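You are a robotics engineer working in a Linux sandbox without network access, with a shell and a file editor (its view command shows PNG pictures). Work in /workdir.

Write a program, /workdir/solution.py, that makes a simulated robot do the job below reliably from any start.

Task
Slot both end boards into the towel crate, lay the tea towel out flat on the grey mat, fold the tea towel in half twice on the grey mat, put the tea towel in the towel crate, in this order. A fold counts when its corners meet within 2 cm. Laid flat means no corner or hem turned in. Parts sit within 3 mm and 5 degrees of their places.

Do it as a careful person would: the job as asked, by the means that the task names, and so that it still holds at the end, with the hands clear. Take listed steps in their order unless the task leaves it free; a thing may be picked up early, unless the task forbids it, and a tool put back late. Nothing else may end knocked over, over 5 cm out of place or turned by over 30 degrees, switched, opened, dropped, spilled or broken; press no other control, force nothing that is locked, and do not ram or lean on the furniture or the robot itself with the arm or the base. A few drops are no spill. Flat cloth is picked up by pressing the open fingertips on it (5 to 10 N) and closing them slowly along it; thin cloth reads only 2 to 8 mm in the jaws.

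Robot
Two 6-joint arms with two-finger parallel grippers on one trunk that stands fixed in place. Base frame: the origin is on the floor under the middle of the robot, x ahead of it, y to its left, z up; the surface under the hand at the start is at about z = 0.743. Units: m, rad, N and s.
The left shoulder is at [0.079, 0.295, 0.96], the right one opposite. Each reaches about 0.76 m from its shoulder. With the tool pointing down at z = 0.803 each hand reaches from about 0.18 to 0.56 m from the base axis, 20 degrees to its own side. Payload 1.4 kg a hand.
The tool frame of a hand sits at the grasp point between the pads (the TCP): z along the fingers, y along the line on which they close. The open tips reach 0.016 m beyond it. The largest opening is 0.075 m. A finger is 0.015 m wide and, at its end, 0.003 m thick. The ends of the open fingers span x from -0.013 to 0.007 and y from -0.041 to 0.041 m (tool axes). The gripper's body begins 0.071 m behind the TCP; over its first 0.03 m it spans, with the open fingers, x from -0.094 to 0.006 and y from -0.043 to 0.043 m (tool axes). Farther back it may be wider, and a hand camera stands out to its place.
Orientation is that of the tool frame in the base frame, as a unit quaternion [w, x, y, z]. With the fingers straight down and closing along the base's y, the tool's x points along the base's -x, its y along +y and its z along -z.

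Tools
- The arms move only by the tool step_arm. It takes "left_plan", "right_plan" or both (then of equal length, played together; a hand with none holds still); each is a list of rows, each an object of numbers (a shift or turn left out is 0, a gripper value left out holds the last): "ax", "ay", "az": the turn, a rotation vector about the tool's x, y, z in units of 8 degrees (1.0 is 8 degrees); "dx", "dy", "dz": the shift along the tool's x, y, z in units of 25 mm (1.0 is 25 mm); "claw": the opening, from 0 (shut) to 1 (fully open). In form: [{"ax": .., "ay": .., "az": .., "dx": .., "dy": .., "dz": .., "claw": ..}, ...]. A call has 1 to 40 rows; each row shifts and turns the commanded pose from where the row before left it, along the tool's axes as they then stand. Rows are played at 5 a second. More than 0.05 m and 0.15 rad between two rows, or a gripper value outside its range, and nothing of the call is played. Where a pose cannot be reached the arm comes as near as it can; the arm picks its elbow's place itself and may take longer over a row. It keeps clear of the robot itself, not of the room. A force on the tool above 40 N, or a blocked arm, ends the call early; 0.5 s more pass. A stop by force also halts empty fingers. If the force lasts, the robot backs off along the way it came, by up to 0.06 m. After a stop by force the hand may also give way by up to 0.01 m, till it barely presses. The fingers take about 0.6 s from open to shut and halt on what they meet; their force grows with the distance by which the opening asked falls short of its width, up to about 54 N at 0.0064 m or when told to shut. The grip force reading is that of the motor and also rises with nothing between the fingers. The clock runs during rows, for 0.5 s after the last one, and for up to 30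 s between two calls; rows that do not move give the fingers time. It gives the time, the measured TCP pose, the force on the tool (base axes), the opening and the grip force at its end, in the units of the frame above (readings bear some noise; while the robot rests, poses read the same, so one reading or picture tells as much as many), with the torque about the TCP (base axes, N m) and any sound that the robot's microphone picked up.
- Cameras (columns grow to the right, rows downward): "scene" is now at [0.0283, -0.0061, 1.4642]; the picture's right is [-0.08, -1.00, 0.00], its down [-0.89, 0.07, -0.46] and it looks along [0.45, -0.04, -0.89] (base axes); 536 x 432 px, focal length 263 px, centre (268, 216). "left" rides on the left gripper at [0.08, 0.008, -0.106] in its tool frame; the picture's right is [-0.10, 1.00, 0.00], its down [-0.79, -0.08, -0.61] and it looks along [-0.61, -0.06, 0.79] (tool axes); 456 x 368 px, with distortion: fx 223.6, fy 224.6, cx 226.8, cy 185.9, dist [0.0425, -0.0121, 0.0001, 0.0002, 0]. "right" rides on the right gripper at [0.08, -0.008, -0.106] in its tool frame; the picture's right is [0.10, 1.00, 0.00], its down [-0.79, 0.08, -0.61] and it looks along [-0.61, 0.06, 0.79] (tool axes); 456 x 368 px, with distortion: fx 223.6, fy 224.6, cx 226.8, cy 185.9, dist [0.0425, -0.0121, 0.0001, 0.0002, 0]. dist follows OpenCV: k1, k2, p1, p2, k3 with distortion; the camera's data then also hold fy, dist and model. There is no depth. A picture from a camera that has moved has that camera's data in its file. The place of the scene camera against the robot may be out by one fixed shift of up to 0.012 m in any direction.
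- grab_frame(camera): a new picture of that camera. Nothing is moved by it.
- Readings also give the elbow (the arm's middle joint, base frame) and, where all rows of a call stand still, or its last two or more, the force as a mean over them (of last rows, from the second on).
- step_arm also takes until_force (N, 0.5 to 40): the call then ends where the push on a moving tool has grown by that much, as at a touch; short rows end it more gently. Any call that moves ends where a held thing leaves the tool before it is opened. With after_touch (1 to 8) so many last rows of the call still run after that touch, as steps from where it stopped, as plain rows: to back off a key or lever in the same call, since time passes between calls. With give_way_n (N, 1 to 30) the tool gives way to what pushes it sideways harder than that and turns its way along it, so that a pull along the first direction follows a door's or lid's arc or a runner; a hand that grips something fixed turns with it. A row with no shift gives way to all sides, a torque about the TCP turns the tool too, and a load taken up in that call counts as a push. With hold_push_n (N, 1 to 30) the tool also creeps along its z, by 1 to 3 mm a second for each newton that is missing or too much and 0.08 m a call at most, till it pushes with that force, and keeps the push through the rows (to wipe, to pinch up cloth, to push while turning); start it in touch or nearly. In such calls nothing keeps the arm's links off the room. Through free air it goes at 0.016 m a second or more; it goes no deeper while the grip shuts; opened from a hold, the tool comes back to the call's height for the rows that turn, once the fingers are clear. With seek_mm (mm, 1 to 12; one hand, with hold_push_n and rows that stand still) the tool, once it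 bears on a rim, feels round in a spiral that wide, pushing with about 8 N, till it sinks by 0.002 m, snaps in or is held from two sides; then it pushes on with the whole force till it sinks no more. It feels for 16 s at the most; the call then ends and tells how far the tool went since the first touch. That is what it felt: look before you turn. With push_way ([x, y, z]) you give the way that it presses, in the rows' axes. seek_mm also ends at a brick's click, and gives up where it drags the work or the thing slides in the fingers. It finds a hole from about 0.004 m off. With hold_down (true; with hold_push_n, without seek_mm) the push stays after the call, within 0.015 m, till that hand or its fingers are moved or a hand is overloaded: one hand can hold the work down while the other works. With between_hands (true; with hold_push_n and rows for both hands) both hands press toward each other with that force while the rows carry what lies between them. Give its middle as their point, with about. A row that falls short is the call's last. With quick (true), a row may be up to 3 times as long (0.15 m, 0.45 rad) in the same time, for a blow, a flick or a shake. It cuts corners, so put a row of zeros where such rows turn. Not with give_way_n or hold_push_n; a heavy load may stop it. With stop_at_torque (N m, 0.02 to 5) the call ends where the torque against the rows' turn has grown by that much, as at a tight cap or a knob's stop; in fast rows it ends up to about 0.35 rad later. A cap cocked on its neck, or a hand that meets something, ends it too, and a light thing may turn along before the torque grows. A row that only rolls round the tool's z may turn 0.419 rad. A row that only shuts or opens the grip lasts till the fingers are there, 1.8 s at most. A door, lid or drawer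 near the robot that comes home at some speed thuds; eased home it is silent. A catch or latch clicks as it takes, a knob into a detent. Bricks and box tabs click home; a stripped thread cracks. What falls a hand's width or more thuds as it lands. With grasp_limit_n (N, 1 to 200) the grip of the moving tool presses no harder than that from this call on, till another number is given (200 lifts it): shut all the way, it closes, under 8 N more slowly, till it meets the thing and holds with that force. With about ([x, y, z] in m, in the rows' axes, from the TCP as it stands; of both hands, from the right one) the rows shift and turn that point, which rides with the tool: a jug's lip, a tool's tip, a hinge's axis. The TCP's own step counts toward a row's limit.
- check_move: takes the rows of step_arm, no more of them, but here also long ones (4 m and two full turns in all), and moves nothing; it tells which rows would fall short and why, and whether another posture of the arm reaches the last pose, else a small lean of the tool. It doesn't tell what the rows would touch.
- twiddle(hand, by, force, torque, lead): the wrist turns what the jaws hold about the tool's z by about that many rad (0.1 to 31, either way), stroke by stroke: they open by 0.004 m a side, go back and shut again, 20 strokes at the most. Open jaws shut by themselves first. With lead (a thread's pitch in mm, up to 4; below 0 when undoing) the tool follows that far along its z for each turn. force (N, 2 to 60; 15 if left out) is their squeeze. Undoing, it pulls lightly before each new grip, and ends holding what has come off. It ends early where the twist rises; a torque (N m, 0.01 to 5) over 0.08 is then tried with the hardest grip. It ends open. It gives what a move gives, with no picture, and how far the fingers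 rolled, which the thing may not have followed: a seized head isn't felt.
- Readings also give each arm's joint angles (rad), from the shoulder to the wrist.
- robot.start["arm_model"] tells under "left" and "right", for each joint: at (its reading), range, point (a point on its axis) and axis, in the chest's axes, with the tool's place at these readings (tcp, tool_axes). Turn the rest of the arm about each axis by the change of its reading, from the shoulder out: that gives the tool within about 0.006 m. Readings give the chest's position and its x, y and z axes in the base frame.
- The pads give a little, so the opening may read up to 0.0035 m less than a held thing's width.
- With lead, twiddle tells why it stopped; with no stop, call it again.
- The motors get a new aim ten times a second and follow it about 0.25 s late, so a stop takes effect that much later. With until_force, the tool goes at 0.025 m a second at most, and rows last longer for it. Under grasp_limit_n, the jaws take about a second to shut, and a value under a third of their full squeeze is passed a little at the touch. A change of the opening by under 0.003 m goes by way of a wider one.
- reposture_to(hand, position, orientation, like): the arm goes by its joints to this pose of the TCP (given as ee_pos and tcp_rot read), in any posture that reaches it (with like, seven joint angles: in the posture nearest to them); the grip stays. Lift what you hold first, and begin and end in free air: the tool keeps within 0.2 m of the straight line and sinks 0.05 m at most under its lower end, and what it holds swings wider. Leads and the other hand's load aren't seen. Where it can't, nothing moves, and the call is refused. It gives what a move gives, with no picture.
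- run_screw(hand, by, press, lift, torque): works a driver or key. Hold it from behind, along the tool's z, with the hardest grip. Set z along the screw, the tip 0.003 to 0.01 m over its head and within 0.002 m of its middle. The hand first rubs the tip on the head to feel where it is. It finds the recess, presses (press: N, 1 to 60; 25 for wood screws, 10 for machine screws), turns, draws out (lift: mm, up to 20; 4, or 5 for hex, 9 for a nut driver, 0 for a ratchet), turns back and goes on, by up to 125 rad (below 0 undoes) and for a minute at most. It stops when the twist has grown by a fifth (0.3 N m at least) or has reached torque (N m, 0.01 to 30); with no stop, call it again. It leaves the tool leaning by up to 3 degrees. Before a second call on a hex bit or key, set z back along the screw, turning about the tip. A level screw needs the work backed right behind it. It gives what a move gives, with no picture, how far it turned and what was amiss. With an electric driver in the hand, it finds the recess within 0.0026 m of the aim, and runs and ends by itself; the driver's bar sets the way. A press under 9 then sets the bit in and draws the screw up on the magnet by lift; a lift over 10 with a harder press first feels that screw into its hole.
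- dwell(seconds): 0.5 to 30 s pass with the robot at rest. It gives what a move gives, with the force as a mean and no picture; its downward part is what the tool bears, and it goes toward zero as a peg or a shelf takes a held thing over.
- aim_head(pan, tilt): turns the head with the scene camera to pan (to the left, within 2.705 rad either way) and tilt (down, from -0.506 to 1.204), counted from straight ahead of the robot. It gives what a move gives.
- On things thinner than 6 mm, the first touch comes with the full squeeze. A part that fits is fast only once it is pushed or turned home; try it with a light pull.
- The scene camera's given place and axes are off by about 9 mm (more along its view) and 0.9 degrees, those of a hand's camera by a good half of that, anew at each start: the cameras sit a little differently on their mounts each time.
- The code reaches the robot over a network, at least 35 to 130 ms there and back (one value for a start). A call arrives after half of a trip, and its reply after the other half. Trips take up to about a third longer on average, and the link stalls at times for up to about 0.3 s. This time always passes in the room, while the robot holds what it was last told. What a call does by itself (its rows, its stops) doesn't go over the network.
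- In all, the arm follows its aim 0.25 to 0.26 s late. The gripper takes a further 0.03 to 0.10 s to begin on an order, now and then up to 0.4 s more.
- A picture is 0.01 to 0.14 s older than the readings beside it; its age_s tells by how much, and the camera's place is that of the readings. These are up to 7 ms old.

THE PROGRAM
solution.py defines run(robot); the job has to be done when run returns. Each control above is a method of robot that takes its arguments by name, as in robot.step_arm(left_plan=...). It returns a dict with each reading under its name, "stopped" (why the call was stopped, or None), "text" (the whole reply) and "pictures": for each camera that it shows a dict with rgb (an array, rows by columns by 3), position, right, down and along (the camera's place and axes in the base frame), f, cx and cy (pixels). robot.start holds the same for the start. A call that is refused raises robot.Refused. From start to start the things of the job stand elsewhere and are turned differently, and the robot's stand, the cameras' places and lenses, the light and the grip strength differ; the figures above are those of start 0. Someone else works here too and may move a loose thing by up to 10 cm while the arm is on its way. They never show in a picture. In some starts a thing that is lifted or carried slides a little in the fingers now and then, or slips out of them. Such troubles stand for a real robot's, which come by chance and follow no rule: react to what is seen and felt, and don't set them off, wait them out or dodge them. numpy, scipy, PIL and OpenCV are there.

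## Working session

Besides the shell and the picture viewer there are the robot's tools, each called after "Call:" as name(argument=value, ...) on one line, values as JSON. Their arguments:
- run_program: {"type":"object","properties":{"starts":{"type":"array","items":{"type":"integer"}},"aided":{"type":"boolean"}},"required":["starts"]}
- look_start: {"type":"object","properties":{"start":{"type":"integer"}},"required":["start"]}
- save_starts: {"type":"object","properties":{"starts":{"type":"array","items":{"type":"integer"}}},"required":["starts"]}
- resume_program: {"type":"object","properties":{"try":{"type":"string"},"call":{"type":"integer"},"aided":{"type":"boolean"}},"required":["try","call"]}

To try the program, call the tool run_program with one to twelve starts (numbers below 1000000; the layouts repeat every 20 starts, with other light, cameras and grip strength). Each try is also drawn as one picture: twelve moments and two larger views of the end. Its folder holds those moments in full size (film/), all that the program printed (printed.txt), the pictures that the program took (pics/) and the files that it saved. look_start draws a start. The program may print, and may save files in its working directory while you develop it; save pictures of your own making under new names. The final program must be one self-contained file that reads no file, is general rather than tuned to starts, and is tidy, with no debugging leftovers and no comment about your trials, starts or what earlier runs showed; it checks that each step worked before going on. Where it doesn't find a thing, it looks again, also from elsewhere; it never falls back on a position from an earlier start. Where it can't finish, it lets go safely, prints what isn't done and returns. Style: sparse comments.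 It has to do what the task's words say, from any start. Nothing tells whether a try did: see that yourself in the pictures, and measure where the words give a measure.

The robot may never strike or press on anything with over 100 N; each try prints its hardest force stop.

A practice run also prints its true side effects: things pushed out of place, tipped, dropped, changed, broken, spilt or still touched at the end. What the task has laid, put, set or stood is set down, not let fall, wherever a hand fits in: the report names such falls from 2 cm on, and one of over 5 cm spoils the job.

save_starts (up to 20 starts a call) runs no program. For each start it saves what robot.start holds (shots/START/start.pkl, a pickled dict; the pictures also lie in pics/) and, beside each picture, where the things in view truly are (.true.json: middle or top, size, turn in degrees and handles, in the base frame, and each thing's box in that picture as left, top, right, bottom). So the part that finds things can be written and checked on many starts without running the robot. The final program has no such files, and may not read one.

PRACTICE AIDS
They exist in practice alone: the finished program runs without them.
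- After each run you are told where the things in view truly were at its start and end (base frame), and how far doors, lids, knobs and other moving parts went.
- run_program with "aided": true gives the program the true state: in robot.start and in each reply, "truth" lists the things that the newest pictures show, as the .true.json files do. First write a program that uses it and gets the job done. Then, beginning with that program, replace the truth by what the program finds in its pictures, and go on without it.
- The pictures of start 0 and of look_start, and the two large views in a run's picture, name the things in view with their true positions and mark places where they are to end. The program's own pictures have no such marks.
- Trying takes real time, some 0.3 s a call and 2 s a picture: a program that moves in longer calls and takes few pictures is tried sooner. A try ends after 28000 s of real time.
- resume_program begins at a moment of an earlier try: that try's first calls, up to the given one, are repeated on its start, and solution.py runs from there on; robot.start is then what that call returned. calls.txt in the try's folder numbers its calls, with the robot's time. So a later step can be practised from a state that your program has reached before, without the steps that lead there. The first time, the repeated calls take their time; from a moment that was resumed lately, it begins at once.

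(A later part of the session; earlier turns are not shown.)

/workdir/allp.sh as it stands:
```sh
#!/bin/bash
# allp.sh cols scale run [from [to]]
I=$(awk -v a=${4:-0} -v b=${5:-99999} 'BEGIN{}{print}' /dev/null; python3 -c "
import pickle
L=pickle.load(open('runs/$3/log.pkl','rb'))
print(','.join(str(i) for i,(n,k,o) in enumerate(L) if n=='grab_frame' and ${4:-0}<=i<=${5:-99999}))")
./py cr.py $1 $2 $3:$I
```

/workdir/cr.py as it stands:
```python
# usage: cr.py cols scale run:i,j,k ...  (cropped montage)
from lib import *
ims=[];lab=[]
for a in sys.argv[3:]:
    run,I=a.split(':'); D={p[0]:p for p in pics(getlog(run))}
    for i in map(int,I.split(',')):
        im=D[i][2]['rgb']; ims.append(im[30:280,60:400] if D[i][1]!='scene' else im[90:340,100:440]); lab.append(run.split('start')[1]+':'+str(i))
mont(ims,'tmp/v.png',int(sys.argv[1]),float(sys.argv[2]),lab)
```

```bash
cd /workdir && cat src/e_outline.py src/g_spread.py src/z_dev.py
```

```text
# ---------------------------------------------------------------- seeing the towel

CLOTH_Z = MAT_Z + 0.002
STRIPE = 0.0375


class Corner:
    """A corner of the towel's outline, with the way along its middle into the cloth."""

    def __init__(self, point, inward, quality):
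        self.point, self.inward, self.quality = point, inward, quality


class Outline:
    """The towel in a chart: its area, its rim and those corners at which two hems meet."""

    def __init__(self, chart):
        self.chart, rgb = chart, chart.rgb
        red = reddish(rgb) & chart.seen
        warmth = rgb[..., 0] / (rgb[..., 2] + 1)
        light = ((rgb[..., 0] > 145) & (warmth > 0.87) | (rgb[..., 0] > 70) & (warmth > 1.02)) & ~wooden(rgb)
        mask = (red | light) & chart.seen & morph(red, cv2.MORPH_DILATE, 0.034 / chart.step)
        mask = ndimage.binary_fill_holes(morph(mask, cv2.MORPH_CLOSE, 0.005 / chart.step))
        labels, count = ndimage.label(morph(mask, cv2.MORPH_OPEN, 1))
        stripes = ndimage.sum(red, labels, np.arange(count + 1)) * chart.step ** 2
        self.mask = (labels > 0) & (stripes > max(1e-4, 0.05 * stripes[1:].max(initial=0)))[labels]
        self.points = chart.points[self.mask]
        self.area = len(self.points) * chart.step ** 2
        self.clear = ~morph(np.pad(~chart.seen[1:-1, 1:-1], 1, constant_values=True), cv2.MORPH_DILATE, 3)
        self.loops = [loop[:, 0, ::-1] for loop in cv2.findContours(self.mask.astype(np.uint8), cv2.RETR_EXTERNAL, cv2.CHAIN_APPROX_NONE)[0]]
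        self.rim = chart.point(np.concatenate([np.zeros((0, 2)), *(loop[self.clear[tuple(loop.T)]] for loop in self.loops)]))
        self.redness = np.log((rgb[..., 0] + 4) / (rgb[..., 1] + 4))
        self.corners = [corner for loop in self.loops for corner in self.corners_of(loop)]

    def weave(self, point, radius):
        """The direction of the stripes round a point, times four, as a complex number that is 1 long where they agree."""
        offsets = (self.points - point)[:, :2]
        near = np.linalg.norm(offsets, axis=1) < radius
        if near.sum() < 20:
            return 0j
        redness = self.redness[self.mask][near]
        angles = np.linspace(0, np.pi, 24, endpoint=False)
        waves = np.exp(2j * np.pi / STRIPE * offsets[near] @ np.array([np.cos(angles), np.sin(angles)]))
        power = np.abs((redness - redness.mean()) @ waves) ** 4 + 1e-12
        return power @ np.exp(4j * angles) / power.sum()

    def edge(self, point, inward, reach=0.04):
        """The rim near a point, as met by one who comes along inward."""
        offsets = self.points - point
        near = (np.abs(offsets @ np.cross(UP, inward)) < 0.012) & (np.abs(offsets @ inward) < reach)
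        if not near.any():
            raise Failed("the towel is no longer where it was seen")
        return Corner(point + inward * (offsets[near] @ inward).min(), inward, 0.0)

    def corner_toward(self, inward):
        """The outmost corner as met by one who comes along inward; a mere point of the rim has no quality."""
        if not len(self.points):
            raise Failed("the towel is not to be seen")
        outmost = Corner(self.points[(self.points @ inward).argmin()], inward, 0.0)
        found = [corner for corner in self.corners if corner.inward @ inward > 0.8 and norm(corner.point - outmost.point) < 0.04]
        return max([outmost, *found], key=lambda corner: corner.quality)

    def corners_of(self, loop):
        points = ndimage.gaussian_filter1d(self.chart.point(loop), 1.0, axis=0, mode="wrap")
        run = np.r_[0, np.cumsum(np.linalg.norm(np.diff(points, axis=0), axis=1))]
        even = np.searchsorted(run, np.arange(0, run[-1], 0.002))
        points, clear = points[even], self.clear[tuple(loop[even].T)]
        if len(points) < 60:
            return
        ahead, behind = np.roll(points, -12, 0) - points, points - np.roll(points, 12, 0)
        bend = -np.arctan2(np.cross(behind, ahead)[:, 2], (behind * ahead).sum(1)) * np.sign(cv2.contourArea(np.float32(loop[:, ::-1]), True))
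        for index in np.nonzero((bend > 0.9) & (bend == ndimage.maximum_filter1d(bend, 21, mode="wrap")))[0]:
            if not clear[np.arange(index - 14, index + 15) % len(points)].all():
                continue
            sides = [(index + way * np.arange(4, 22)) % len(points) for way in (1, -1)]
            sides = [points[side[clear[side]]] for side in sides]
            ways = [np.linalg.svd(side - side.mean(0))[2][0] for side in sides]
            ways = [way * np.sign(way @ (side[-1] - side[0])) for way, side in zip(ways, sides)]
            if abs(ways[0] @ ways[1]) > 0.5:
                continue
            along = np.linalg.lstsq(np.c_[ways[0], -ways[1]], sides[1].mean(0) - sides[0].mean(0), rcond=None)[0][0]
            tip, inward = sides[0].mean(0) + along * ways[0], unit(ways[0] + ways[1])
            weave = self.weave(tip + 0.035 * inward, 0.048)
            twist = abs(np.angle(-weave * np.exp(-4j * heading(inward)))) / 4
            faults = np.array([ways[0] @ ways[1] / 0.35, twist / 0.2, norm(tip - points[index]) / 0.012, max(0.45 - abs(weave), 0) / 0.3])
            quality = float(np.exp(-faults @ faults))
            if quality > 0.1:
                yield Corner(tip, inward, quality)


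class Sheet:
    """An outline taken as a rectangle: its corners in turn, the first two on a long side."""

    def __init__(self, outline):
        if not len(outline.points):
            raise Failed("the towel is not to be seen")
        self.outline, self.centre = outline, outline.points.mean(0)
        box = cv2.boxPoints(cv2.minAreaRect(np.float32(outline.points[:, :2])))
        box = np.roll(box, int(norm(box[1] - box[0]) < norm(box[2] - box[1])), 0)
        self.corners = [outline.corner_toward(at(unit(unit(before - point) + unit(after - point)), 0))
                        for before, point, after in zip(np.roll(box, 1, 0), box, np.roll(box, -1, 0))]
        self.sides = list(zip(self.corners, self.corners[1:] + self.corners[:1]))
        self.lengths = np.array([norm(a.point - b.point) for a, b in self.sides]).reshape(2, 2)
        self.share = outline.area / TOWEL.prod()
        self.square = min(corner.quality for corner in self.corners)

    def due(self, size):
        """The corners of the rectangle of that size which best fits the clear corners."""
        seen = np.array([complex(*corner.point[:2]) for corner in self.corners])
        signs = np.array([-1, 1, 1, -1]), np.array([-1, -1, 1, 1]) * np.sign(((seen[2] - seen[1]) / (seen[1] - seen[0])).imag)
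        ideal, weights = (signs[0] * size[0] + 1j * signs[1] * size[1]) / 2, np.array([min(corner.quality, 0.4) + 0.02 for corner in self.corners])
        ideal, middle = ideal - np.average(ideal, weights=weights), np.average(seen, weights=weights)
        spin = np.exp(1j * np.angle(weights @ ((seen - middle) * ideal.conj())))
        return [Corner(np.array([point.real, point.imag, CLOTH_Z]), level(np.angle(-spin * way)), 1.0)
                for point, way in zip(middle + spin * ideal, signs[0] + 1j * signs[1])]

    def dent(self, size):
        """How far the rim lies inside the rectangle of that size at the most, and where."""
        due = np.array([corner.point for corner in self.due(size)])
        axes = np.array([unit(due[1] - due[0]), unit(due[2] - due[1])])
        depths = (size / 2 - np.abs((self.outline.rim - due.mean(0)) @ axes.T)).min(1)
        return depths.max(), self.outline.rim[depths.argmax()]


# ---------------------------------------------------------------- laying the towel out

def corner_holds(corner, width, along=None):
    """Holds that pinch a corner along either hem or between them, the cheaper the nearer to a given way."""
    holds = []
    for side in (-1, 0, 1):
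        inward = level(heading(corner.inward) + side * np.pi / 4)
        aside = level(heading(corner.inward) - side * np.pi / 4) * (V['inset'] if side else 0.003)
        cost = 0.0 if along is None else 5 * (1 - inward @ along)
        holds.append(Hold(corner.point + inward * (V['margin'] + width) + aside, inward, width, corner, cost))
    return holds


def rough_holds(outline, rim_point):
    """Wide holds just inside a point of the rim, or on a corner there."""
    near = outline.points[np.linalg.norm(outline.points - rim_point, axis=1) < 0.06]
    mark = Corner(rim_point, unit(near.mean(0) - rim_point), 0.0)
    ways = [level(heading(mark.inward) + turned) for turned in np.arange(-2, 2) * np.pi / 4]
    holds = [Hold(rim_point + (0.024 + 0.01 * way @ mark.inward) * mark.inward + 0.03 * way, way, 0.06, mark, 1.3 - 0.3 * way @ mark.inward)
             for way in ways]
    for corner in outline.corners:
        if corner.quality > 0.4 and norm(corner.point - rim_point) < 0.04:
            holds += corner_holds(corner, V['width'])
    return holds


class Spreader:
    """Opens the towel by hanging it from ever better holds and drawing it over the mat."""

    def __init__(self, hands):
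        self.hands, self.world, self.body = hands, hands.world, hands.body
        self.middle = self.world.frames["mat"][:3, 3] + (0, 0.005, 0)
        self.chance = np.random.default_rng(0)
        self.toward = False

    def take_anywhere(self, outline):
        """Pinches the clearest corner, or else a place that sticks out far."""
        centre, best = outline.points.mean(0), (None, np.inf)
        places = [(corner.point, 6 * corner.quality) for corner in outline.corners if corner.quality > 0.45]
        places += [(outline.rim[(outline.rim @ level(angle)).argmax()], 0.0) for angle in np.arange(8) * np.pi / 4]
        for point, worth in places:
            hand = HANDS[int(point[1] < 0)]
            holds, cost = self.hands.choose({hand: rough_holds(outline, point)})
            cost += 2 * abs(norm((point - self.body.arms[hand].base)[:2]) - 0.4) - 40 * min(norm(point - centre), 0.13) - worth + self.chance.random()
            best = min(best, (holds, cost), key=lambda option: option[1])
        if best[0] is None:
            raise Failed("the towel is out of reach")
        self.hands.pinch(best[0])
        return next(iter(best[0]))

    def take_outmost(self, hand, outline, angle):
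        """Pinches the towel where it reaches farthest toward a heading, or near there."""
        for turned in (0, 0.5, -0.5, 1, -1):
            holds, _ = self.hands.choose({hand: rough_holds(outline, outline.rim[(outline.rim @ level(angle + turned)).argmax()])})
            if holds:
                return self.hands.pinch(holds)
        raise Failed("the towel is out of reach")

    def trail(self, hand):
        """Hangs the towel from one hand and draws it over the mat; the other hand takes the corner that trails."""
        hands, side, y = self.hands, SIDE[hand], self.middle[1]
        start = hands.tip(hand)
        hands.carry({hand: [at(start, max(start[2], 0.9)), (0.45, (start[1] + y + side * 0.2) / 2, 1.13), (0.46, y + side * 0.1, 1.27),
                            (0.46, y - side * 0.06, 1.25)]}, {hand: downward(-side * 0.7)}, 0.22)
        hands.carry({hand: [(0.46, y + side * 0.09, 1.19), (0.44, y + side * 0.26, 1.07), (0.42, y + side * 0.39, 0.92)]}, {hand: downward()}, 0.17)
        for _ in range(3):
            outline, tip = hands.outline(), hands.tip(hand)
            short = side * y - (side * outline.rim[:, 1]).min()
            if short < 0.0 or abs(tip[1]) > 0.5:
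                break
            hands.carry({hand: [tip + (0, side * (short + 0.04), 0)]}, {hand: downward()}, 0.12)
        self.take_outmost(OTHER[hand], outline, -side * np.pi / 2)

    def drape(self):
        """Hangs the towel taut between both hands and lays it over the mat toward the robot; returns its span."""
        hands, (x, y, _) = self.hands, self.middle
        half = max(hands.span() / 2 - 0.003, 0.08)
        hands.swing({hand: np.array([x + 0.04, y + SIDE[hand] * half, 1.1]) for hand in HANDS}, dict.fromkeys(HANDS, downward()))
        span = hands.tauten()
        goals = {hand: Hold((x - 0.135, y + 0.01 + SIDE[hand] * min(span, 0.46) / 2), level(0), 0) for hand in HANDS}
        for goal in goals.values():
            goal.rotation = downward()
        hands.lay(goals, skimming(level(np.pi), TOWEL[1] - 0.03, 0.09, 0.04))
        return span

    def neighbour(self, outline):
        """The hand that is to change its hold, and its corner: the end of a long hem that runs on top to the other hand."""
        options = []
        for hand, corner in itertools.product(HANDS, outline.corners):
            hem = at(self.hands.tip(OTHER[hand]), CLOTH_Z) - corner.point
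            if hem[0] < -0.09 and norm(hem) > 0.33:
                inside = np.cross(UP, unit(hem)) * np.sign(np.cross(hem, corner.inward)[2])
                weave = outline.weave(corner.point + hem / 2 + 0.045 * inside, 0.055)
                options.append(((weave * np.exp(-4j * heading(hem))).real + 0.5 * corner.quality, hand, corner))
        note('neighbours', [(round(a, 2), h, mm(c.point[:2]), round(c.quality, 2)) for a, h, c in options])
        return max(options, key=lambda option: option[0], default=(0, None, None))[1:]

    def open_up(self, outline):
        """One try to get from any heap, by way of two opposite corners, to a towel that lies about open."""
        hands = self.hands
        self.trail(self.take_anywhere(outline))
        if self.drape() > 0.39:
            outline = hands.outline()
            hand, corner = self.neighbour(outline)
            if hand and outline.area < 0.75 * TOWEL.prod():
                hands.let_go([hand])
                hands.pinch(hands.chosen({hand: rough_holds(outline, corner.point)}))
                self.drape()
        hands.let_go(HANDS)
        self.toward = True

    def hem_holds(self, sheet, hem):
        """The best holds of both hands on the ends of a hem, and their cost."""
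        options = []
        for left, right in (hem, hem[::-1]):
            along = unit(right.point - left.point)
            ends = {"left": (left, unit(along + V['kind'] * 9 * left.inward)), "right": (right, unit(-along + V['kind'] * 9 * right.inward))}
            if along[1] < 0.3:
                options.append(self.hands.choose({hand: corner_holds(corner, V['width'], way) if corner.quality > 0.2
                                                  else rough_holds(sheet.outline, corner.point) for hand, (corner, way) in ends.items()}))
        return min(options, key=lambda option: option[1])

    def relay(self, sheet):
        """Takes a long hem by its corners and lays the towel down anew, the same face up."""
        hands, options = self.hands, []
        for hem in sheet.sides[::2]:
            holds, cost = self.hem_holds(sheet, hem)
            if holds:
                left, right = (holds[hand].mark.point for hand in HANDS)
                toward = np.cross(left - right, UP) @ (sheet.centre - left) > 0
                options.append((0.3 * cost - min(corner.quality for corner in hem) + 1.2 * (toward == self.toward) + 0.3 * self.chance.random(), toward, holds))
        if not options:
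            return self.open_up(sheet.outline)
        _, toward, holds = min(options, key=lambda option: option[0])
        note('relay', toward)
        hands.pinch(holds)
        hands.rise(HANDS, 0.025)
        self.toward, way, span = toward, level(V['skew'] + np.pi * toward), hands.tauten(0.006)
        goals = conveying(holds, self.middle + (0, 0.01, 0) + way * 0.15, np.pi / 2 + V['skew'], span + V['rtaut'])
        goals = hands.choose({hand: [goal] for hand, goal in goals.items()})[0] or goals
        hands.lay(goals, skimming(way, TOWEL[1] - 0.015, 0.14 if toward else 0.075, fall=V['fall']))
        hands.unpinch(goals)

    def untuck(self, hand, outline, due):
        """Draws a corner that is turned in toward the middle, so that it comes to trail."""
        hands = self.hands
        nearest = outline.rim[np.linalg.norm(outline.rim - due.point, axis=1).argmin()]
        way, missing = unit(nearest - due.point + 0.02 * due.inward), min(norm(nearest - due.point), 0.045)
        note('untuck', hand, V['lift'], mm(missing))
        if V['lift']:
            ways = [level(heading(way) + turned) for turned in (0, 0.6, -0.6, 1.5)]
            mark = Corner(nearest, way, 0.0)
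            hold = hands.chosen({hand: [Hold(nearest + (0.045 + missing) * way, other, 0.05, mark, -0.5 * abs(other @ way), even=True) for other in ways]})[hand]
            hands.pinch({hand: hold})
            free = 0.02 + 2 * missing
            hands.carry({hand: [hold.point + UP * (free + 0.015), hold.point + way * 0.01 + UP * (free + 0.015), hold.point + way * 0.04 + UP * (free - 0.02),
                                hold.point + way * (free + 0.04) + UP * 0.01]}, {hand: hold.rotation}, 0.1)
            hands.let_go([hand])
        else:
            hands.stroke(hand, nearest + (0.025 + missing) * way, (0.04 + 2 * missing) * way, push=V['spress'])

    def draw_out(self, hand, due):
        """Looks at a corner from close by and strokes it to where it is due."""
        hands, near = self.hands, due.point + 0.06 * due.inward
        outline = Outline(Chart(hands.inspect({hand: near})[hand], CLOTH_Z, near, 0.26, 0.001))
        corner = outline.corner_toward(due.inward)
        note('draw', hand, round(corner.quality, 2), mm((due.point - corner.point)[:2]), nearest_corner(self.world, corner.point))
        hands.stroke(hand, corner.point + V['tip'] * corner.inward, at(due.point - corner.point, 0) - 0.005 * due.inward, push=V['spress'])

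    def tidy(self, sheet):
        """Sets the worst corner right."""
        corner, due = max(zip(sheet.corners, sheet.due(TOWEL)), key=lambda pair: norm(pair[0].point - pair[1].point) + 0.03 * (pair[0].quality < 0.3))
        hand = HANDS[int(due.point[1] < sheet.centre[1])]
        if corner.quality < 0.3:
            self.hands.inspect({hand: due.point + 0.04 * due.inward})
            self.untuck(hand, sheet.outline, due)
        self.draw_out(hand, due)

    def put_down(self):
        """Lays whatever is held on the mat and lets go."""
        hands = self.hands
        held = [hand for hand in HANDS if hands.holds(hand)]
        if len(held) == 1 and hands.tip(held[0])[2] > 0.8:
            hand = held[0]
            hands.let_go([OTHER[hand]])
            self.body.park([OTHER[hand]])
            line = np.linspace((0.45, self.middle[1] - SIDE[hand] * 0.05, 1.05), (0.4, self.middle[1] + SIDE[hand] * 0.2, 0.77), 4)
            hands.carry({hand: [at(hands.tip(hand), max(hands.tip(hand)[2], 0.95)), *line]}, {hand: downward()})
        elif held and max(hands.tip(hand)[2] for hand in held) > 0.8:
            self.drape()
        hands.let_go(HANDS)

import pickle as _pickle, time as _time, traceback as _tb
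class _Spy:
    def __init__(s, robot):
        s.r=robot; s.start=robot.start; s.Refused=robot.Refused; s.log=[('start',{},robot.start)]; s.n=0; s.time=0; s.truth=robot.start.get('truth')
        if 'arm_model' not in s.start: s.start['arm_model']=_ARM_MODEL
    def __getattr__(s, name):
        def call(**kw):
            out=getattr(s.r,name)(**kw); s.n+=1
            s.log.append((name,kw,{k:v for k,v in out.items() if k!='text' or out['stopped'] or 'sound' in out['text'] or len(kw)>2}))
            s.time=out.get('time',s.time)
            if 'truth' in out: s.truth=out['truth']
            return out
        return call
_run=run
import builtins as _bi
_LINES=[]
def print(*a):
    _LINES.append(' '.join(str(x) for x in a))
def note(*a):
    print(f'[{SPY.n} {SPY.time:.0f}s]',*[np.round(np.asarray(x,float),4).tolist() if isinstance(x,(np.ndarray,float,np.floating)) else x for x in a])
def run(robot):
    global SPY
    SPY=_Spy(robot); t=_time.time(); c=_time.process_time()
    try: _run(SPY)
    except Exception: print('CRASH',_tb.format_exc()[-600:])
    _pickle.dump(SPY.log,open('log.pkl','wb'))
    _pickle.dump(_CAL,open('cals.pkl','wb'))
    open('out.txt','w').write('\n'.join(_LINES)+'\n')
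    for l in _LINES:
        if l.startswith(('CRASH','Not done','Done','!')): _bi.print(l)
    _bi.print('wall',round(_time.time()-t),'cpu',round(_time.process_time()-c))
def mm(a): return np.int32(np.round(np.array(a)*1000)).tolist()
def true_frame(w):
    m=w.frames['mat']; h=heading(m[:3,0]); return m@pose([0,0,0],turn(UP*(wrap(h,np.pi/2)-h)))@pose([-.445,.07,-.74])
def towel_truth(w):
    for n,kw,o in SPY.log[::-1]:
        for t in o.get('truth',[]):
            if t['name']=='tea towel': return apply(true_frame(w),t['own_corners']),t['lies_open']
    return np.zeros((4,3)),0
def seed(): return int(abs(SPY.start['pictures']['scene']['rgb'].astype(int).sum()))
_CAL={}
def _keep(name):
    f=getattr(World,name)
    def g(w,*a,**k):
        v=f(w,*a,**k)
        _CAL[SPY.n]=dict(pose=v.pose,frames=dict(w.frames),head=w.head,mount=dict(w.mount),command=dict(w.body.command),drift={h:(d.values,d.doubt) for h,d in w.body.drift.items()})
        return v
    setattr(World,name,g)
_keep('overview'); _keep('peek')
def restore(w,c):
    A=np.array
    w.frames={k:A(v) for k,v in c['frames'].items()}; w.head=A(c['head']); w.mount={k:A(v) for k,v in c['mount'].items()}
    for h,(v,d) in c['drift'].items(): D=w.body.drift[h]; D.values=A(v); D.doubt=A(d); D.settled=True; w.body.command[h]=A(c['command'][h])
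def truth_of(name):
    return [(mm(t.get('centre',t.get('top'))),t.get('yaw'),t.get('tilt')) for t in SPY.truth or [] if t['name']==name]
def nearest_corner(w,p):
    d=np.linalg.norm((towel_truth(w)[0]-p)[:,:2],axis=1); return 'c%d:%d'%(d.argmin(),1000*d.min())
def dev_look(w,t,cam='scene'):
    w.overview() if cam=='scene' else w.peek(cam) if cam else None
    c,o=towel_truth(w); note(t,mm(c),o)
```

View /workdir/runs/044_start1/film.png

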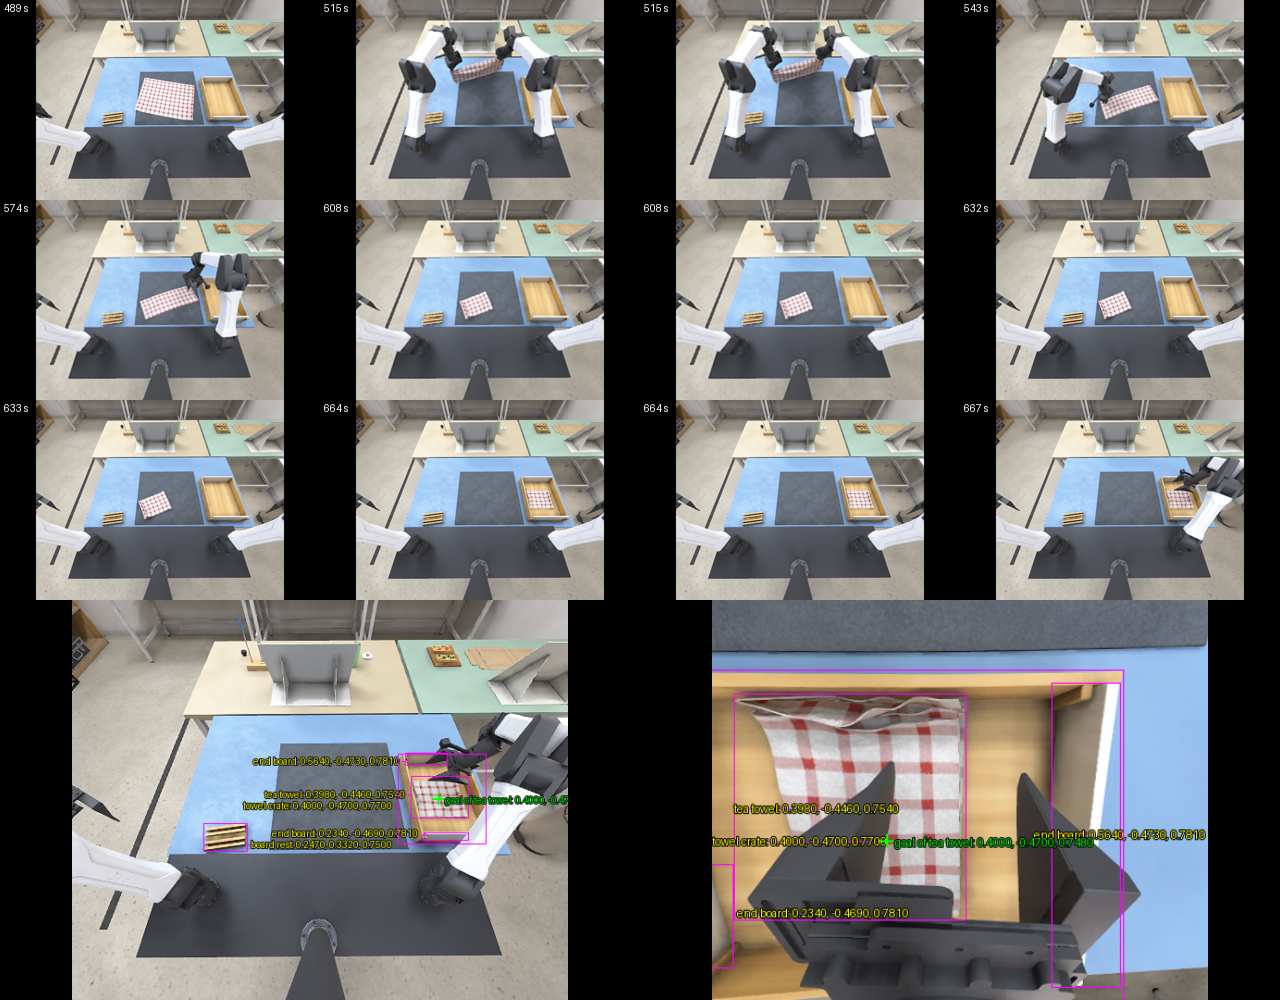

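```bash
cd /workdir && cat runs/044_start1/out.txt && ./allp.sh 3 1.0 044_start1 1 30
```

```text
! 2 start 0.26 [215, 221, 172, 158] [[2, 0, -2], [3, 1, 0], [4, 2, 2], [-9, -3, 1]] spread 14
[6 640s] gather [1.0, -0.01, -0.003] behind 2 748 0.0698 [0.3, -1.1, 4.8]
[7 640s] gather [1.0, -0.01, 0.001] behind 0 748 0.0699 [-2.8, -2.1, 2.2]
[8 642s] gather [0.765, -0.01, 0.001] behind 6 747 0.0534 [-3.0, -3.5, 4.3]
[9 643s] gather [0.532, -0.01, 0.005] behind 9 747 0.0398 [5.1, -0.5, 4.7]
[10 645s] gather [0.3, -0.01, 0.012] behind 2 745 0.0194 [2.6, -1.6, 5.1]
[11 647s] gather [0.0, 0.02, 0.008] behind -1 755 0.0082 [0.9, -1.1, -0.9]
[13 647s] scooped 420 0
[13 647s] scooped [[381, 171, 748], [382, 172, 750], [383, 172, 752], [383, 159, 752]] 0.21
[15 654s] over [[479, -229, 750], [481, -229, 752], [479, -246, 748], [476, -262, 750]] 0.23
[17 657s] in [[480, -356, 773], [474, -352, 796], [473, -356, 779], [474, -361, 766]] 0.23
! 22 STOWED 0.23 [185, 192, 170, 164] [[1, 5, -5], [5, -1, 17], [0, -2, 1], [-5, -1, -12]] spread 10
```

View /workdir/tmp/v.png

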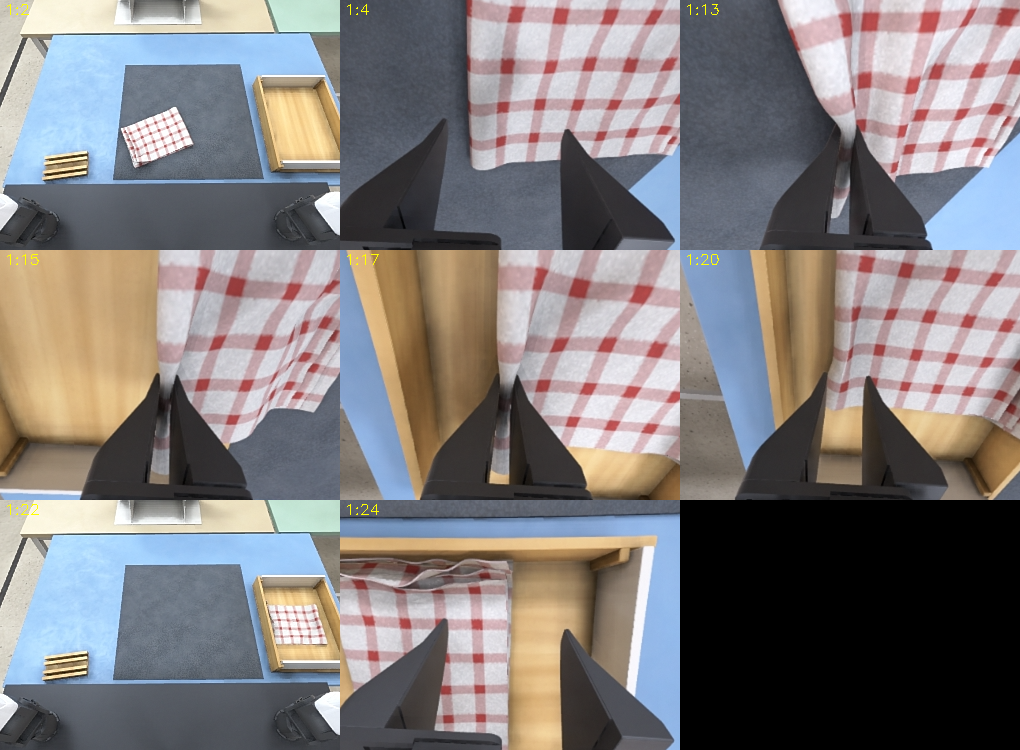

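```bash
cd /workdir && cat src/a_core.py src/b_motion.py
```

```text
"""Slots two end boards into a crate, then spreads, folds and stows a tea towel."""
import copy
import itertools
import re

import cv2
import numpy as np
from scipy import ndimage, optimize
from scipy.spatial.transform import Rotation

HANDS = ("left", "right")
SIDE = {"left": 1.0, "right": -1.0}
OTHER = {"left": "right", "right": "left"}
UP = np.array([0.0, 0.0, 1.0])
TIP = 0.016
PLATFORM = np.array([0.156, 0.83])


class Failed(Exception):
    """A step could not be done."""


# ---------------------------------------------------------------- geometry

def unit(v):
    v = np.asarray(v, float)
    return v / max(np.linalg.norm(v), 1e-12)


def norm(v):
    return float(np.linalg.norm(v))


def turn(vector):
    return cv2.Rodrigues(np.asarray(vector, float))[0]


def turn_vector(matrix):
    return Rotation.from_matrix(matrix).as_rotvec()


def wrap(angle, period=2 * np.pi):
    return (angle + period / 2) % period - period / 2


def heading(v):
    return float(np.arctan2(v[1], v[0]))


def level(angle):
    return np.array([np.cos(angle), np.sin(angle), 0.0])


def at(xy, z):
    return np.array([xy[0], xy[1], z], float)


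def pose(position, rotation=np.eye(3)):
    matrix = np.eye(4)
    matrix[:3, :3] = rotation
    matrix[:3, 3] = position
    return matrix


def inverse(frame):
    return pose(-frame[:3, :3].T @ frame[:3, 3], frame[:3, :3].T)


def apply(frame, points):
    return np.asarray(points, float) @ frame[:3, :3].T + frame[:3, 3]


def shifted(frame, by):
    return pose(frame[:3, 3] + by, frame[:3, :3])


def nudged(frame, by):
    """A frame shifted and turned about its own origin along the outer axes."""
    return pose(frame[:3, 3] + by[:3], turn(by[3:6]) @ frame[:3, :3])


def blend(a, b, share):
    spin = turn_vector(a[:3, :3].T @ b[:3, :3])
    return pose(a[:3, 3] + share * (b[:3, 3] - a[:3, 3]), a[:3, :3] @ turn(share * spin))


def gap(a, b):
    return norm(a[:3, 3] - b[:3, 3]), norm(turn_vector(a[:3, :3].T @ b[:3, :3]))


def downward(yaw=0.0, lean=0.0, toward=None):
    """Fingers down, the camera looking along yaw; the tips then swing by lean toward a heading."""
    swing = np.cross(level(yaw if toward is None else toward), UP)
    return turn(lean * swing) @ turn(yaw * UP) @ np.diag([-1.0, 1.0, -1.0])


# ---------------------------------------------------------------- kinematics

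class Arm:
    """Closed-form inverse kinematics: a swivel, three joints in one plane, a side swing and a roll."""

    def __init__(self, model, chest):
        self.used = [i for i, axis in enumerate(model["axis"]) if norm(axis) > 0.5]
        self.rest = np.array(model["at"])[self.used]
        self.range = np.array(model["range"])[self.used]
        self.points = points = apply(chest, np.array(model["point"])[self.used])
        self.axes = axes = np.array([chest[:3, :3] @ unit(model["axis"][i]) for i in self.used])
        self.tool = chest @ pose(model["tcp"], Rotation.from_matrix(np.array(model["tool_axes"]).T).as_matrix())
        self.base = points[0]
        wrist = points[5] + axes[5] * ((points[4] - points[5]) @ axes[5])
        self.wrist = apply(inverse(self.tool), wrist)
        out = level(heading(wrist - self.base))
        self.shoulder = np.array([(points[1] - self.base) @ out, points[1, 2]])
        self.links = [norm(points[2] - points[1]), norm(points[3] - points[2]), norm(wrist - points[3])]
        across = np.cross(UP, out)
        swing = unit(np.cross(wrist - points[3], across))
        self.signs = np.sign([axes[0] @ UP, *(axes[1:4] @ across), axes[4] @ swing, axes[5] @ self.tool[:3, 2]])
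        self.zero = self.rest - self.signs * self.angles(self.tool)

    def angles(self, tool):
        wrist = apply(tool, self.wrist)
        swivel = heading(wrist - self.base)
        out = level(swivel)
        across = np.array([-out[1], out[0], 0.0])
        pointing = tool[:3, 2]
        pitch = np.arctan2(pointing @ out, pointing[2])
        reach = np.array([(wrist - self.base) @ out, wrist[2]]) - self.shoulder
        reach -= self.links[2] * np.array([np.sin(pitch), np.cos(pitch)])
        upper, fore = self.links[:2]
        cosine = np.clip((reach @ reach - upper ** 2 - fore ** 2) / (2 * upper * fore), -0.999, 0.987)
        elbow = np.arccos(cosine)
        lift = np.arctan2(*reach) - np.arctan2(fore * np.sin(elbow), upper + fore * cosine)
        swing = UP * np.sin(pitch) - out * np.cos(pitch)
        roll = np.arctan2(tool[:3, 1] @ swing, -tool[:3, 0] @ swing)
        return np.array([swivel, lift, elbow, pitch - lift - elbow, np.arcsin(np.clip(pointing @ across, -1, 1)), roll])

    def joints(self, tool):
        middle = self.range.mean(1)
        return middle + wrap(self.zero + self.signs * self.angles(tool) - middle)

    def room(self, tool):
        """How far (rad) a pose stays from the ends of the joints; below zero it is out of reach."""
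        joints = self.joints(tool)
        return float(min((joints - self.range[:, 0]).min(), (self.range[:, 1] - joints).min(), (joints[2] - 0.41) / 1.7))

    def nearest(self, tool):
        """The pose itself, or one close to it that the joints allow."""
        return tool if self.room(tool) > 0.01 else self.forward(self.joints(tool).clip(self.range[:, 0] + 0.01, self.range[:, 1] - 0.01))

    def chain(self, joints):
        """The places and axes of the joints, and the pose of the tool."""
        frame, points, axes = np.eye(4), [], []
        for point, axis, angle in zip(self.points, self.axes, joints - self.rest):
            points.append(apply(frame, point))
            axes.append(frame[:3, :3] @ axis)
            spin = turn(axis * angle)
            frame = frame @ pose(point - spin @ point, spin)
        return np.array(points), np.array(axes), frame @ self.tool

    def forward(self, joints):
        return self.chain(joints)[2]

    def balls(self, tool, width):
        """Balls (x, y, z, radius) that cover the hand and then the forearm."""
        joints = self.chain(self.joints(tool))[0]
        hand = np.array([(0, 0, 0, 0.014 + 0.4 * width), (-0.02, 0, -0.04, 0.033 + 0.4 * width), (-0.044, 0, -0.085, 0.055),
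                         (-0.044, 0, -0.135, 0.048), (0.035, 0, -0.12, 0.025), (0.087, 0, -0.113, 0.03)])
        centres = np.vstack([apply(tool, hand[:, :3]), joints[4], np.linspace(joints[3], joints[2], 5)])
        return np.c_[centres, np.r_[hand[:, 3], np.full(6, 0.057)]]

    def off_trunk(self, tool, width):
        """How far the arm stays from the robot's mast, its platform and the arm's own column."""
        balls = self.balls(tool, width)
        mast = np.linalg.norm(np.maximum(np.abs(balls[:, :2]) - (0.145, 0.07), 0), axis=1) - np.minimum(balls[:, 3], 0.045)
        above = np.maximum(balls[:7, 2] - self.shoulder[1], 0)
        column = np.linalg.norm(np.c_[balls[:7, :2] - self.base[:2], above], axis=1) - balls[:7, 3] - 0.075
        fingers = apply(tool, [(x, side * (width / 2 + 0.027), TIP) for x in (-0.094, 0.007) for side in (-1, 1)])
        balls = np.vstack([balls[2:], np.c_[fingers, np.zeros(4)]])
        beyond = balls[:, [0, 2]] - PLATFORM
        platform = np.linalg.norm(np.maximum(beyond, 0), axis=1) + np.minimum(beyond.max(1), 0) - balls[:, 3]
        return float(min(mast.min(), column.min(), platform.min()))

    def bearing(self, point):
        return heading(np.asarray(point)[:2] - self.base[:2])


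def apart(balls, others):
    """The gap between two sets of balls; leading axes broadcast."""
    a, b = balls[..., :, None, :], others[..., None, :, :]
    return (np.linalg.norm(a[..., :3] - b[..., :3], axis=-1) - a[..., 3] - b[..., 3]).min((-1, -2))


class Drift:
    """A Kalman filter for how far a hand lies from its readings: tool, joint zeros, sag and arm base."""

    def __init__(self, arm, wrist=(0.0, 0.0)):
        self.arm = arm
        self.settled = False
        self.values = np.r_[-0.0007, 0, -0.0018, np.zeros(6), wrist, 0, np.radians([-1.2, -0.6, -1.9, -5.7]), 0.002, 0, -0.003, 0, -0.015, 0]
        spread = np.r_[0.0006, 0.0006, 0.0015, np.radians([0.4, 0.4, 0.4, 0.7, 0.7, 0.7, 2, 2, 2, 1, 1, 1, 1.5]),
                       0.014, 0.012, 0.003, 0.006, 0.006, 0.015]
        self.doubt = np.diag(spread ** 2)
        self.noise = np.diag(np.r_[np.full(3, 0.0007), np.full(3, 0.002)] ** 2)

    def slopes(self, told):
        points, axes, _ = self.arm.chain(self.arm.joints(told))
        swings = np.c_[np.cross(axes, told[:3, 3] - points), axes].T
        levers = np.cross(axes, apply(told, (-0.044, 0, -0.1)) - points)[:, 2]
        base = np.eye(6)
        base[:3, 3:] = np.cross(np.eye(3), told[:3, 3] - self.arm.base).T
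        return np.hstack([np.kron(np.eye(2), told[:3, :3]), swings, (swings * levers)[:, 1:5], base])

    def true(self, told):
        return nudged(told, self.slopes(told) @ self.values)

    def told(self, true):
        guess = nudged(true, -self.slopes(true) @ self.values)
        return nudged(true, -self.slopes(guess) @ self.values)

    def covariance(self, told):
        slopes = self.slopes(told)
        return slopes @ self.doubt @ slopes.T + self.noise

    def learn(self, told, change, left_over):
        """Takes in that the hand was found off by change, with that covariance left over."""
        before = self.covariance(told)
        gain = self.doubt @ self.slopes(told).T @ np.linalg.inv(before)
        self.values = self.values + gain @ change
        self.doubt = self.doubt - gain @ (before - left_over) @ gain.T


# ---------------------------------------------------------------- pictures

class View:
    """A picture, freed of lens distortion, with the pose of its camera."""

    def __init__(self, picture):
        self.lens = np.array([[picture["f"], 0, picture["cx"] - 0.5],
                              [0, picture.get("fy", picture["f"]), picture["cy"] - 0.5], [0, 0, 1.0]])
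        self.rgb = np.ascontiguousarray(picture["rgb"], np.uint8)
        if picture.get("dist") is not None:
            size = self.rgb.shape[1::-1]
            maps = cv2.initUndistortRectifyMap(self.lens, np.array(picture["dist"], float), None, self.lens, size, cv2.CV_32FC1)
            self.rgb = cv2.remap(self.rgb, *maps, cv2.INTER_CUBIC, borderMode=cv2.BORDER_REPLICATE)
        axes = np.array([picture["right"], picture["down"], picture["along"]]).T
        self.told = pose(picture["position"], Rotation.from_matrix(axes).as_matrix())
        self.pose = self.told
        self.smooth = cv2.GaussianBlur(self.rgb.astype(np.float32), (0, 0), 0.7)
        self.hidden = np.zeros(self.rgb.shape[:2], np.uint8)
        self.agreement = 0.0

    def project(self, points, camera=None):
        local = apply(inverse(self.pose if camera is None else camera), points)
        return (local / np.maximum(local[..., 2:], 1e-3)) @ self.lens[:2].T

    def rays(self, pixels, camera=None):
        pixels = np.asarray(pixels, float)
        local = np.concatenate([pixels, np.ones_like(pixels[..., :1])], -1) @ np.linalg.inv(self.lens).T
        return local @ (self.pose if camera is None else camera)[:3, :3].T

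    def on_level(self, pixels, z, camera=None):
        origin = (self.pose if camera is None else camera)[:3, 3]
        rays = self.rays(pixels, camera)
        return origin + rays * (z - origin[2]) / np.minimum(rays[..., 2:], -1e-3)


# ---------------------------------------------------------------- motion

OPENING = 0.075
EMPTY = 0.0008
CRUISE = 0.92
ROW_KEYS = ("dx", "dy", "dz", "ax", "ay", "az")
ROW_UNITS = np.repeat([0.025, np.radians(8)], 3)


class Halted(Failed):
    """A move ended before its last row."""


def row_between(a, b):
    step = inverse(a) @ b
    return dict(zip(ROW_KEYS, (np.r_[step[:3, 3], turn_vector(step[:3, :3])] / ROW_UNITS).round(5).tolist()))


def row_step(row):
    values = ROW_UNITS * [row.get(key, 0.0) for key in ROW_KEYS]
    return pose(values[:3], turn(values[3:]))


def subdivided(tracks, longest):
    """Puts in rows wherever a step of a hand shifts or turns farther than one row may."""
    finer = {hand: track[:1] for hand, track in tracks.items()}
    for legs in zip(*(zip(track, track[1:]) for track in tracks.values())):
        count = int(max(max(gap(a[0], b[0]) / longest) for a, b in legs)) + 1
        for track, ((a, _), (b, width)) in zip(finer.values(), legs):
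            track += [(blend(a, b, part / count), width) for part in range(1, count + 1)]
    return finer


def paced(paths, speed, spin):
    """Resamples the hands' paths together into one pose a row."""
    legs = max(map(len, paths.values())) - 1
    paths = {hand: path + path[-1:] * (legs + 1 - len(path)) for hand, path in paths.items()}
    seconds = [max(max(np.divide(gap(*path[leg:leg + 2]), (speed, spin))) for path in paths.values()) + 1e-6 for leg in range(legs)]
    clock = np.r_[0, np.cumsum(seconds)]
    places = np.interp(np.linspace(0, clock[-1], int(5 * clock[-1]) + 2)[1:], clock, np.arange(legs + 1)).clip(0, legs - 1e-9)
    return {hand: [blend(*path[int(place):int(place) + 2], place % 1) for place in places] for hand, path in paths.items()}


class Body:
    """The robot, moved through true poses in the base frame."""

    def __init__(self, robot):
        self.robot = robot
        self.state = robot.start
        chest = pose(self.state["chest position"], np.array(self.state["chest axes"]).T)
        self.arms = {hand: Arm(robot.start["arm_model"][hand], chest) for hand in HANDS}
        self.drift = {hand: Drift(arm) for hand, arm in self.arms.items()}
        self.command = {hand: self.told(hand) for hand in HANDS}

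    def told(self, hand):
        w, x, y, z = self.state[hand + "_tcp_rot"]
        return pose(self.state[hand + "_ee_pos"], Rotation.from_quat([x, y, z, w]).as_matrix())

    def tool(self, hand):
        return self.drift[hand].true(self.told(hand))

    def aim(self, hand):
        return self.drift[hand].true(self.command[hand])

    def width(self, hand):
        return self.state[hand + "_grip_width"]

    def grips(self, hand):
        return self.width(hand) > EMPTY and (self.width(hand) < 0.01 or self.state[hand + "_grip_force"] > 3)

    def force(self, hand):
        return np.array(self.state[hand + "_wrist_force"])

    def look(self, camera):
        return View(self.robot.grab_frame(camera=camera)["pictures"][camera])

    def play(self, rows, **options):
        """Plays rows of step_arm and returns why they ended early, if they did."""
        try:
            self.state = self.robot.step_arm(**{hand + "_plan": plan for hand, plan in rows.items()}, **options)
        except self.robot.Refused as refusal:
            raise Failed(f"a move was refused: {refusal}") from refusal
        reason = self.state["stopped"] or next((f"{key}: {self.state[key]}" for key in self.state if "out of reach" in key), None)
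        for hand, plan in rows.items():
            self.command[hand] = self.told(hand) if reason else np.linalg.multi_dot([self.command[hand], *map(row_step, plan)])
        return reason

    def jaws(self, widths, **options):
        self.play({hand: [{"claw": width / OPENING}, {}] for hand, width in widths.items()}, **options)

    def step(self, tracks, **options):
        """Plays one row for each pose and opening (None keeps it) of the hands' tracks."""
        tracks = {hand: [(self.arms[hand].nearest(self.drift[hand].told(tool)), width) for tool, width in track] for hand, track in tracks.items()}
        longest = np.array([0.048, 0.145]) * (3 if options.get("quick") else 1)
        while any(tracks.values()):
            tracks = subdivided({hand: [(self.command[hand], None), *track] for hand, track in tracks.items()}, longest)
            rows = {hand: [row_between(last, told) | ({} if width is None else {"claw": float(np.clip(width / OPENING, 0, 1))})
                           for (last, _), (told, width) in zip(track, track[1:41])] for hand, track in tracks.items()}
            holding = [hand for hand in HANDS if self.grips(hand)]
            reason = self.play(rows, **options)
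            if reason and ("left the tool" not in reason or any(self.width(hand) < EMPTY for hand in holding)):
                raise Halted(reason)
            played = int(re.search(r"\d+", f"{reason} 40")[0])
            tracks = {hand: track[1 + max(played, 1):] for hand, track in tracks.items()}

    def follow(self, paths, speed=0.2, spin=0.6, width=None, **options):
        """Leads the hands together through their lists of poses."""
        paths = paced({hand: [self.aim(hand), *path] for hand, path in paths.items()}, speed, spin)
        widths = width if isinstance(width, dict) else dict.fromkeys(paths, width)
        self.step({hand: [(tool, widths[hand]) for tool in path] for hand, path in paths.items()}, **options)

    def move(self, hand, *path, **options):
        self.follow({hand: path}, **options)

    def sink(self, hand, push):
        """How far below a surface the command must lie for the soft arm to push with that force."""
        return 0.003 + 0.0042 * push * norm((self.told(hand)[:3, 3] - self.arms[hand].base)[:2])

    def astray(self, hand):
        """How far, sideways, the hand has come to rest from its command."""
        return at((self.told(hand) - self.command[hand])[:3, 3], 0.0)

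    def room(self, hand, tool):
        return self.arms[hand].room(self.drift[hand].told(tool))

    def off_trunk(self, hand, tool, width=0.0):
        return self.arms[hand].off_trunk(self.drift[hand].told(tool), width)

    def in_reach(self, hand, goal, about=(0, 0, 0)):
        """The pose, leaned about a point of the tool as far as the arm's reach or the trunk demands."""
        arm, point = self.arms[hand], apply(goal, about)
        swing = np.cross(level(arm.bearing(point)), UP)
        found = []
        for lean in np.radians([*range(0, -27 * int(point[0] < 0.35), -3), *range(0, 110, 2)]):
            rotation = turn(lean * swing) @ goal[:3, :3]
            leaned = pose(point - rotation @ about, rotation)
            if arm.room(leaned) > 0 and self.room(hand, leaned) > 0.08:
                found.append((self.off_trunk(hand, leaned, self.width(hand)), leaned))
                if found[-1][0] > 0.01 or len(found) > 9:
                    break
        if not found:
            raise Failed(f"the {hand} hand cannot reach {point.round(2)}")
        return max(found, key=lambda option: option[0])[1]

    def risen(self, hand, tool):
        return self.in_reach(hand, shifted(tool, UP * (CRUISE - tool[2, 3]))) if tool[2, 3] < CRUISE else tool

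    def waiting(self, hand, swivel=0.0):
        angle = SIDE[hand] * swivel
        return pose(at(self.arms[hand].base + 0.29 * level(angle), 0.97), downward(angle))

    def route(self, hand, *stops):
        """Joint-wise from stop to stop, kept at the cruising height."""
        arm = self.arms[hand]
        joints = [arm.joints(stop) for stop in stops]
        between = [arm.forward(q) for a, b in zip(joints, joints[1:]) for q in np.linspace(a, b, 12 // (len(stops) - 1) + 1)[1:]]
        return [self.risen(hand, tool) if tool[2, 3] < CRUISE - 0.01 else tool for tool in between]

    def between_arms(self, paths):
        """The least gap between the arms along paths of equal length."""
        return float(apart(*(np.array([self.arms[hand].balls(tool, self.width(hand)) for tool in paths.get(hand, [self.tool(hand)])])
                             for hand in HANDS)).min())

    def clearance(self, paths):
        trunk = min(self.off_trunk(hand, tool, self.width(hand)) for hand, path in paths.items() for tool in path)
        return min(trunk, self.between_arms(paths) - 0.008)

    def aloft(self, tools):
        """Poses at the cruising height over these, moved aside where the arms would meet there."""
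        for aside in (0.0, 0.03, 0.06, 0.09):
            risen = {hand: self.risen(hand, shifted(tool, (0, SIDE[hand] * aside, 0))) for hand, tool in tools.items()}
            if self.between_arms({hand: [tool] for hand, tool in risen.items()}) > 0.04:
                break
        return risen

    def travel(self, goals, width=None, speed=0.22):
        """Up, across and down to the goals, by the first way that keeps the arms clear."""
        starts, ends = self.aloft({hand: self.aim(hand) for hand in goals}), self.aloft(goals)
        enough = min(0.015, self.clearance({hand: [starts[hand], ends[hand]] for hand in goals}) - 0.004)
        ways = []
        for detours, late in itertools.product(((), HANDS[:1], HANDS[1:], HANDS), (None, *HANDS)):
            paths = {}
            for hand in goals:
                route = self.route(hand, starts[hand], *[self.waiting(hand)] * (hand in detours), ends[hand])
                paths[hand] = [starts[hand]] * 8 + route if hand == late else [starts[hand]] + route + route[-1:] * 7
            ways.append((self.clearance(paths), paths))
            if ways[-1][0] > enough:
                break
        room, paths = max(ways, key=lambda way: way[0])
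        if room < enough - 0.02:
            raise Failed("the arms have no clear way")
        self.follow({hand: path + [goals[hand]] for hand, path in paths.items()}, speed=speed, spin=0.68, width=width)

    def park(self, hands=HANDS):
        goals = {hand: self.waiting(hand, 1.1) for hand in hands}
        goals = {hand: goal for hand, goal in goals.items() if gap(self.tool(hand), goal)[0] > 0.06}
        if goals:
            self.travel(goals)
```

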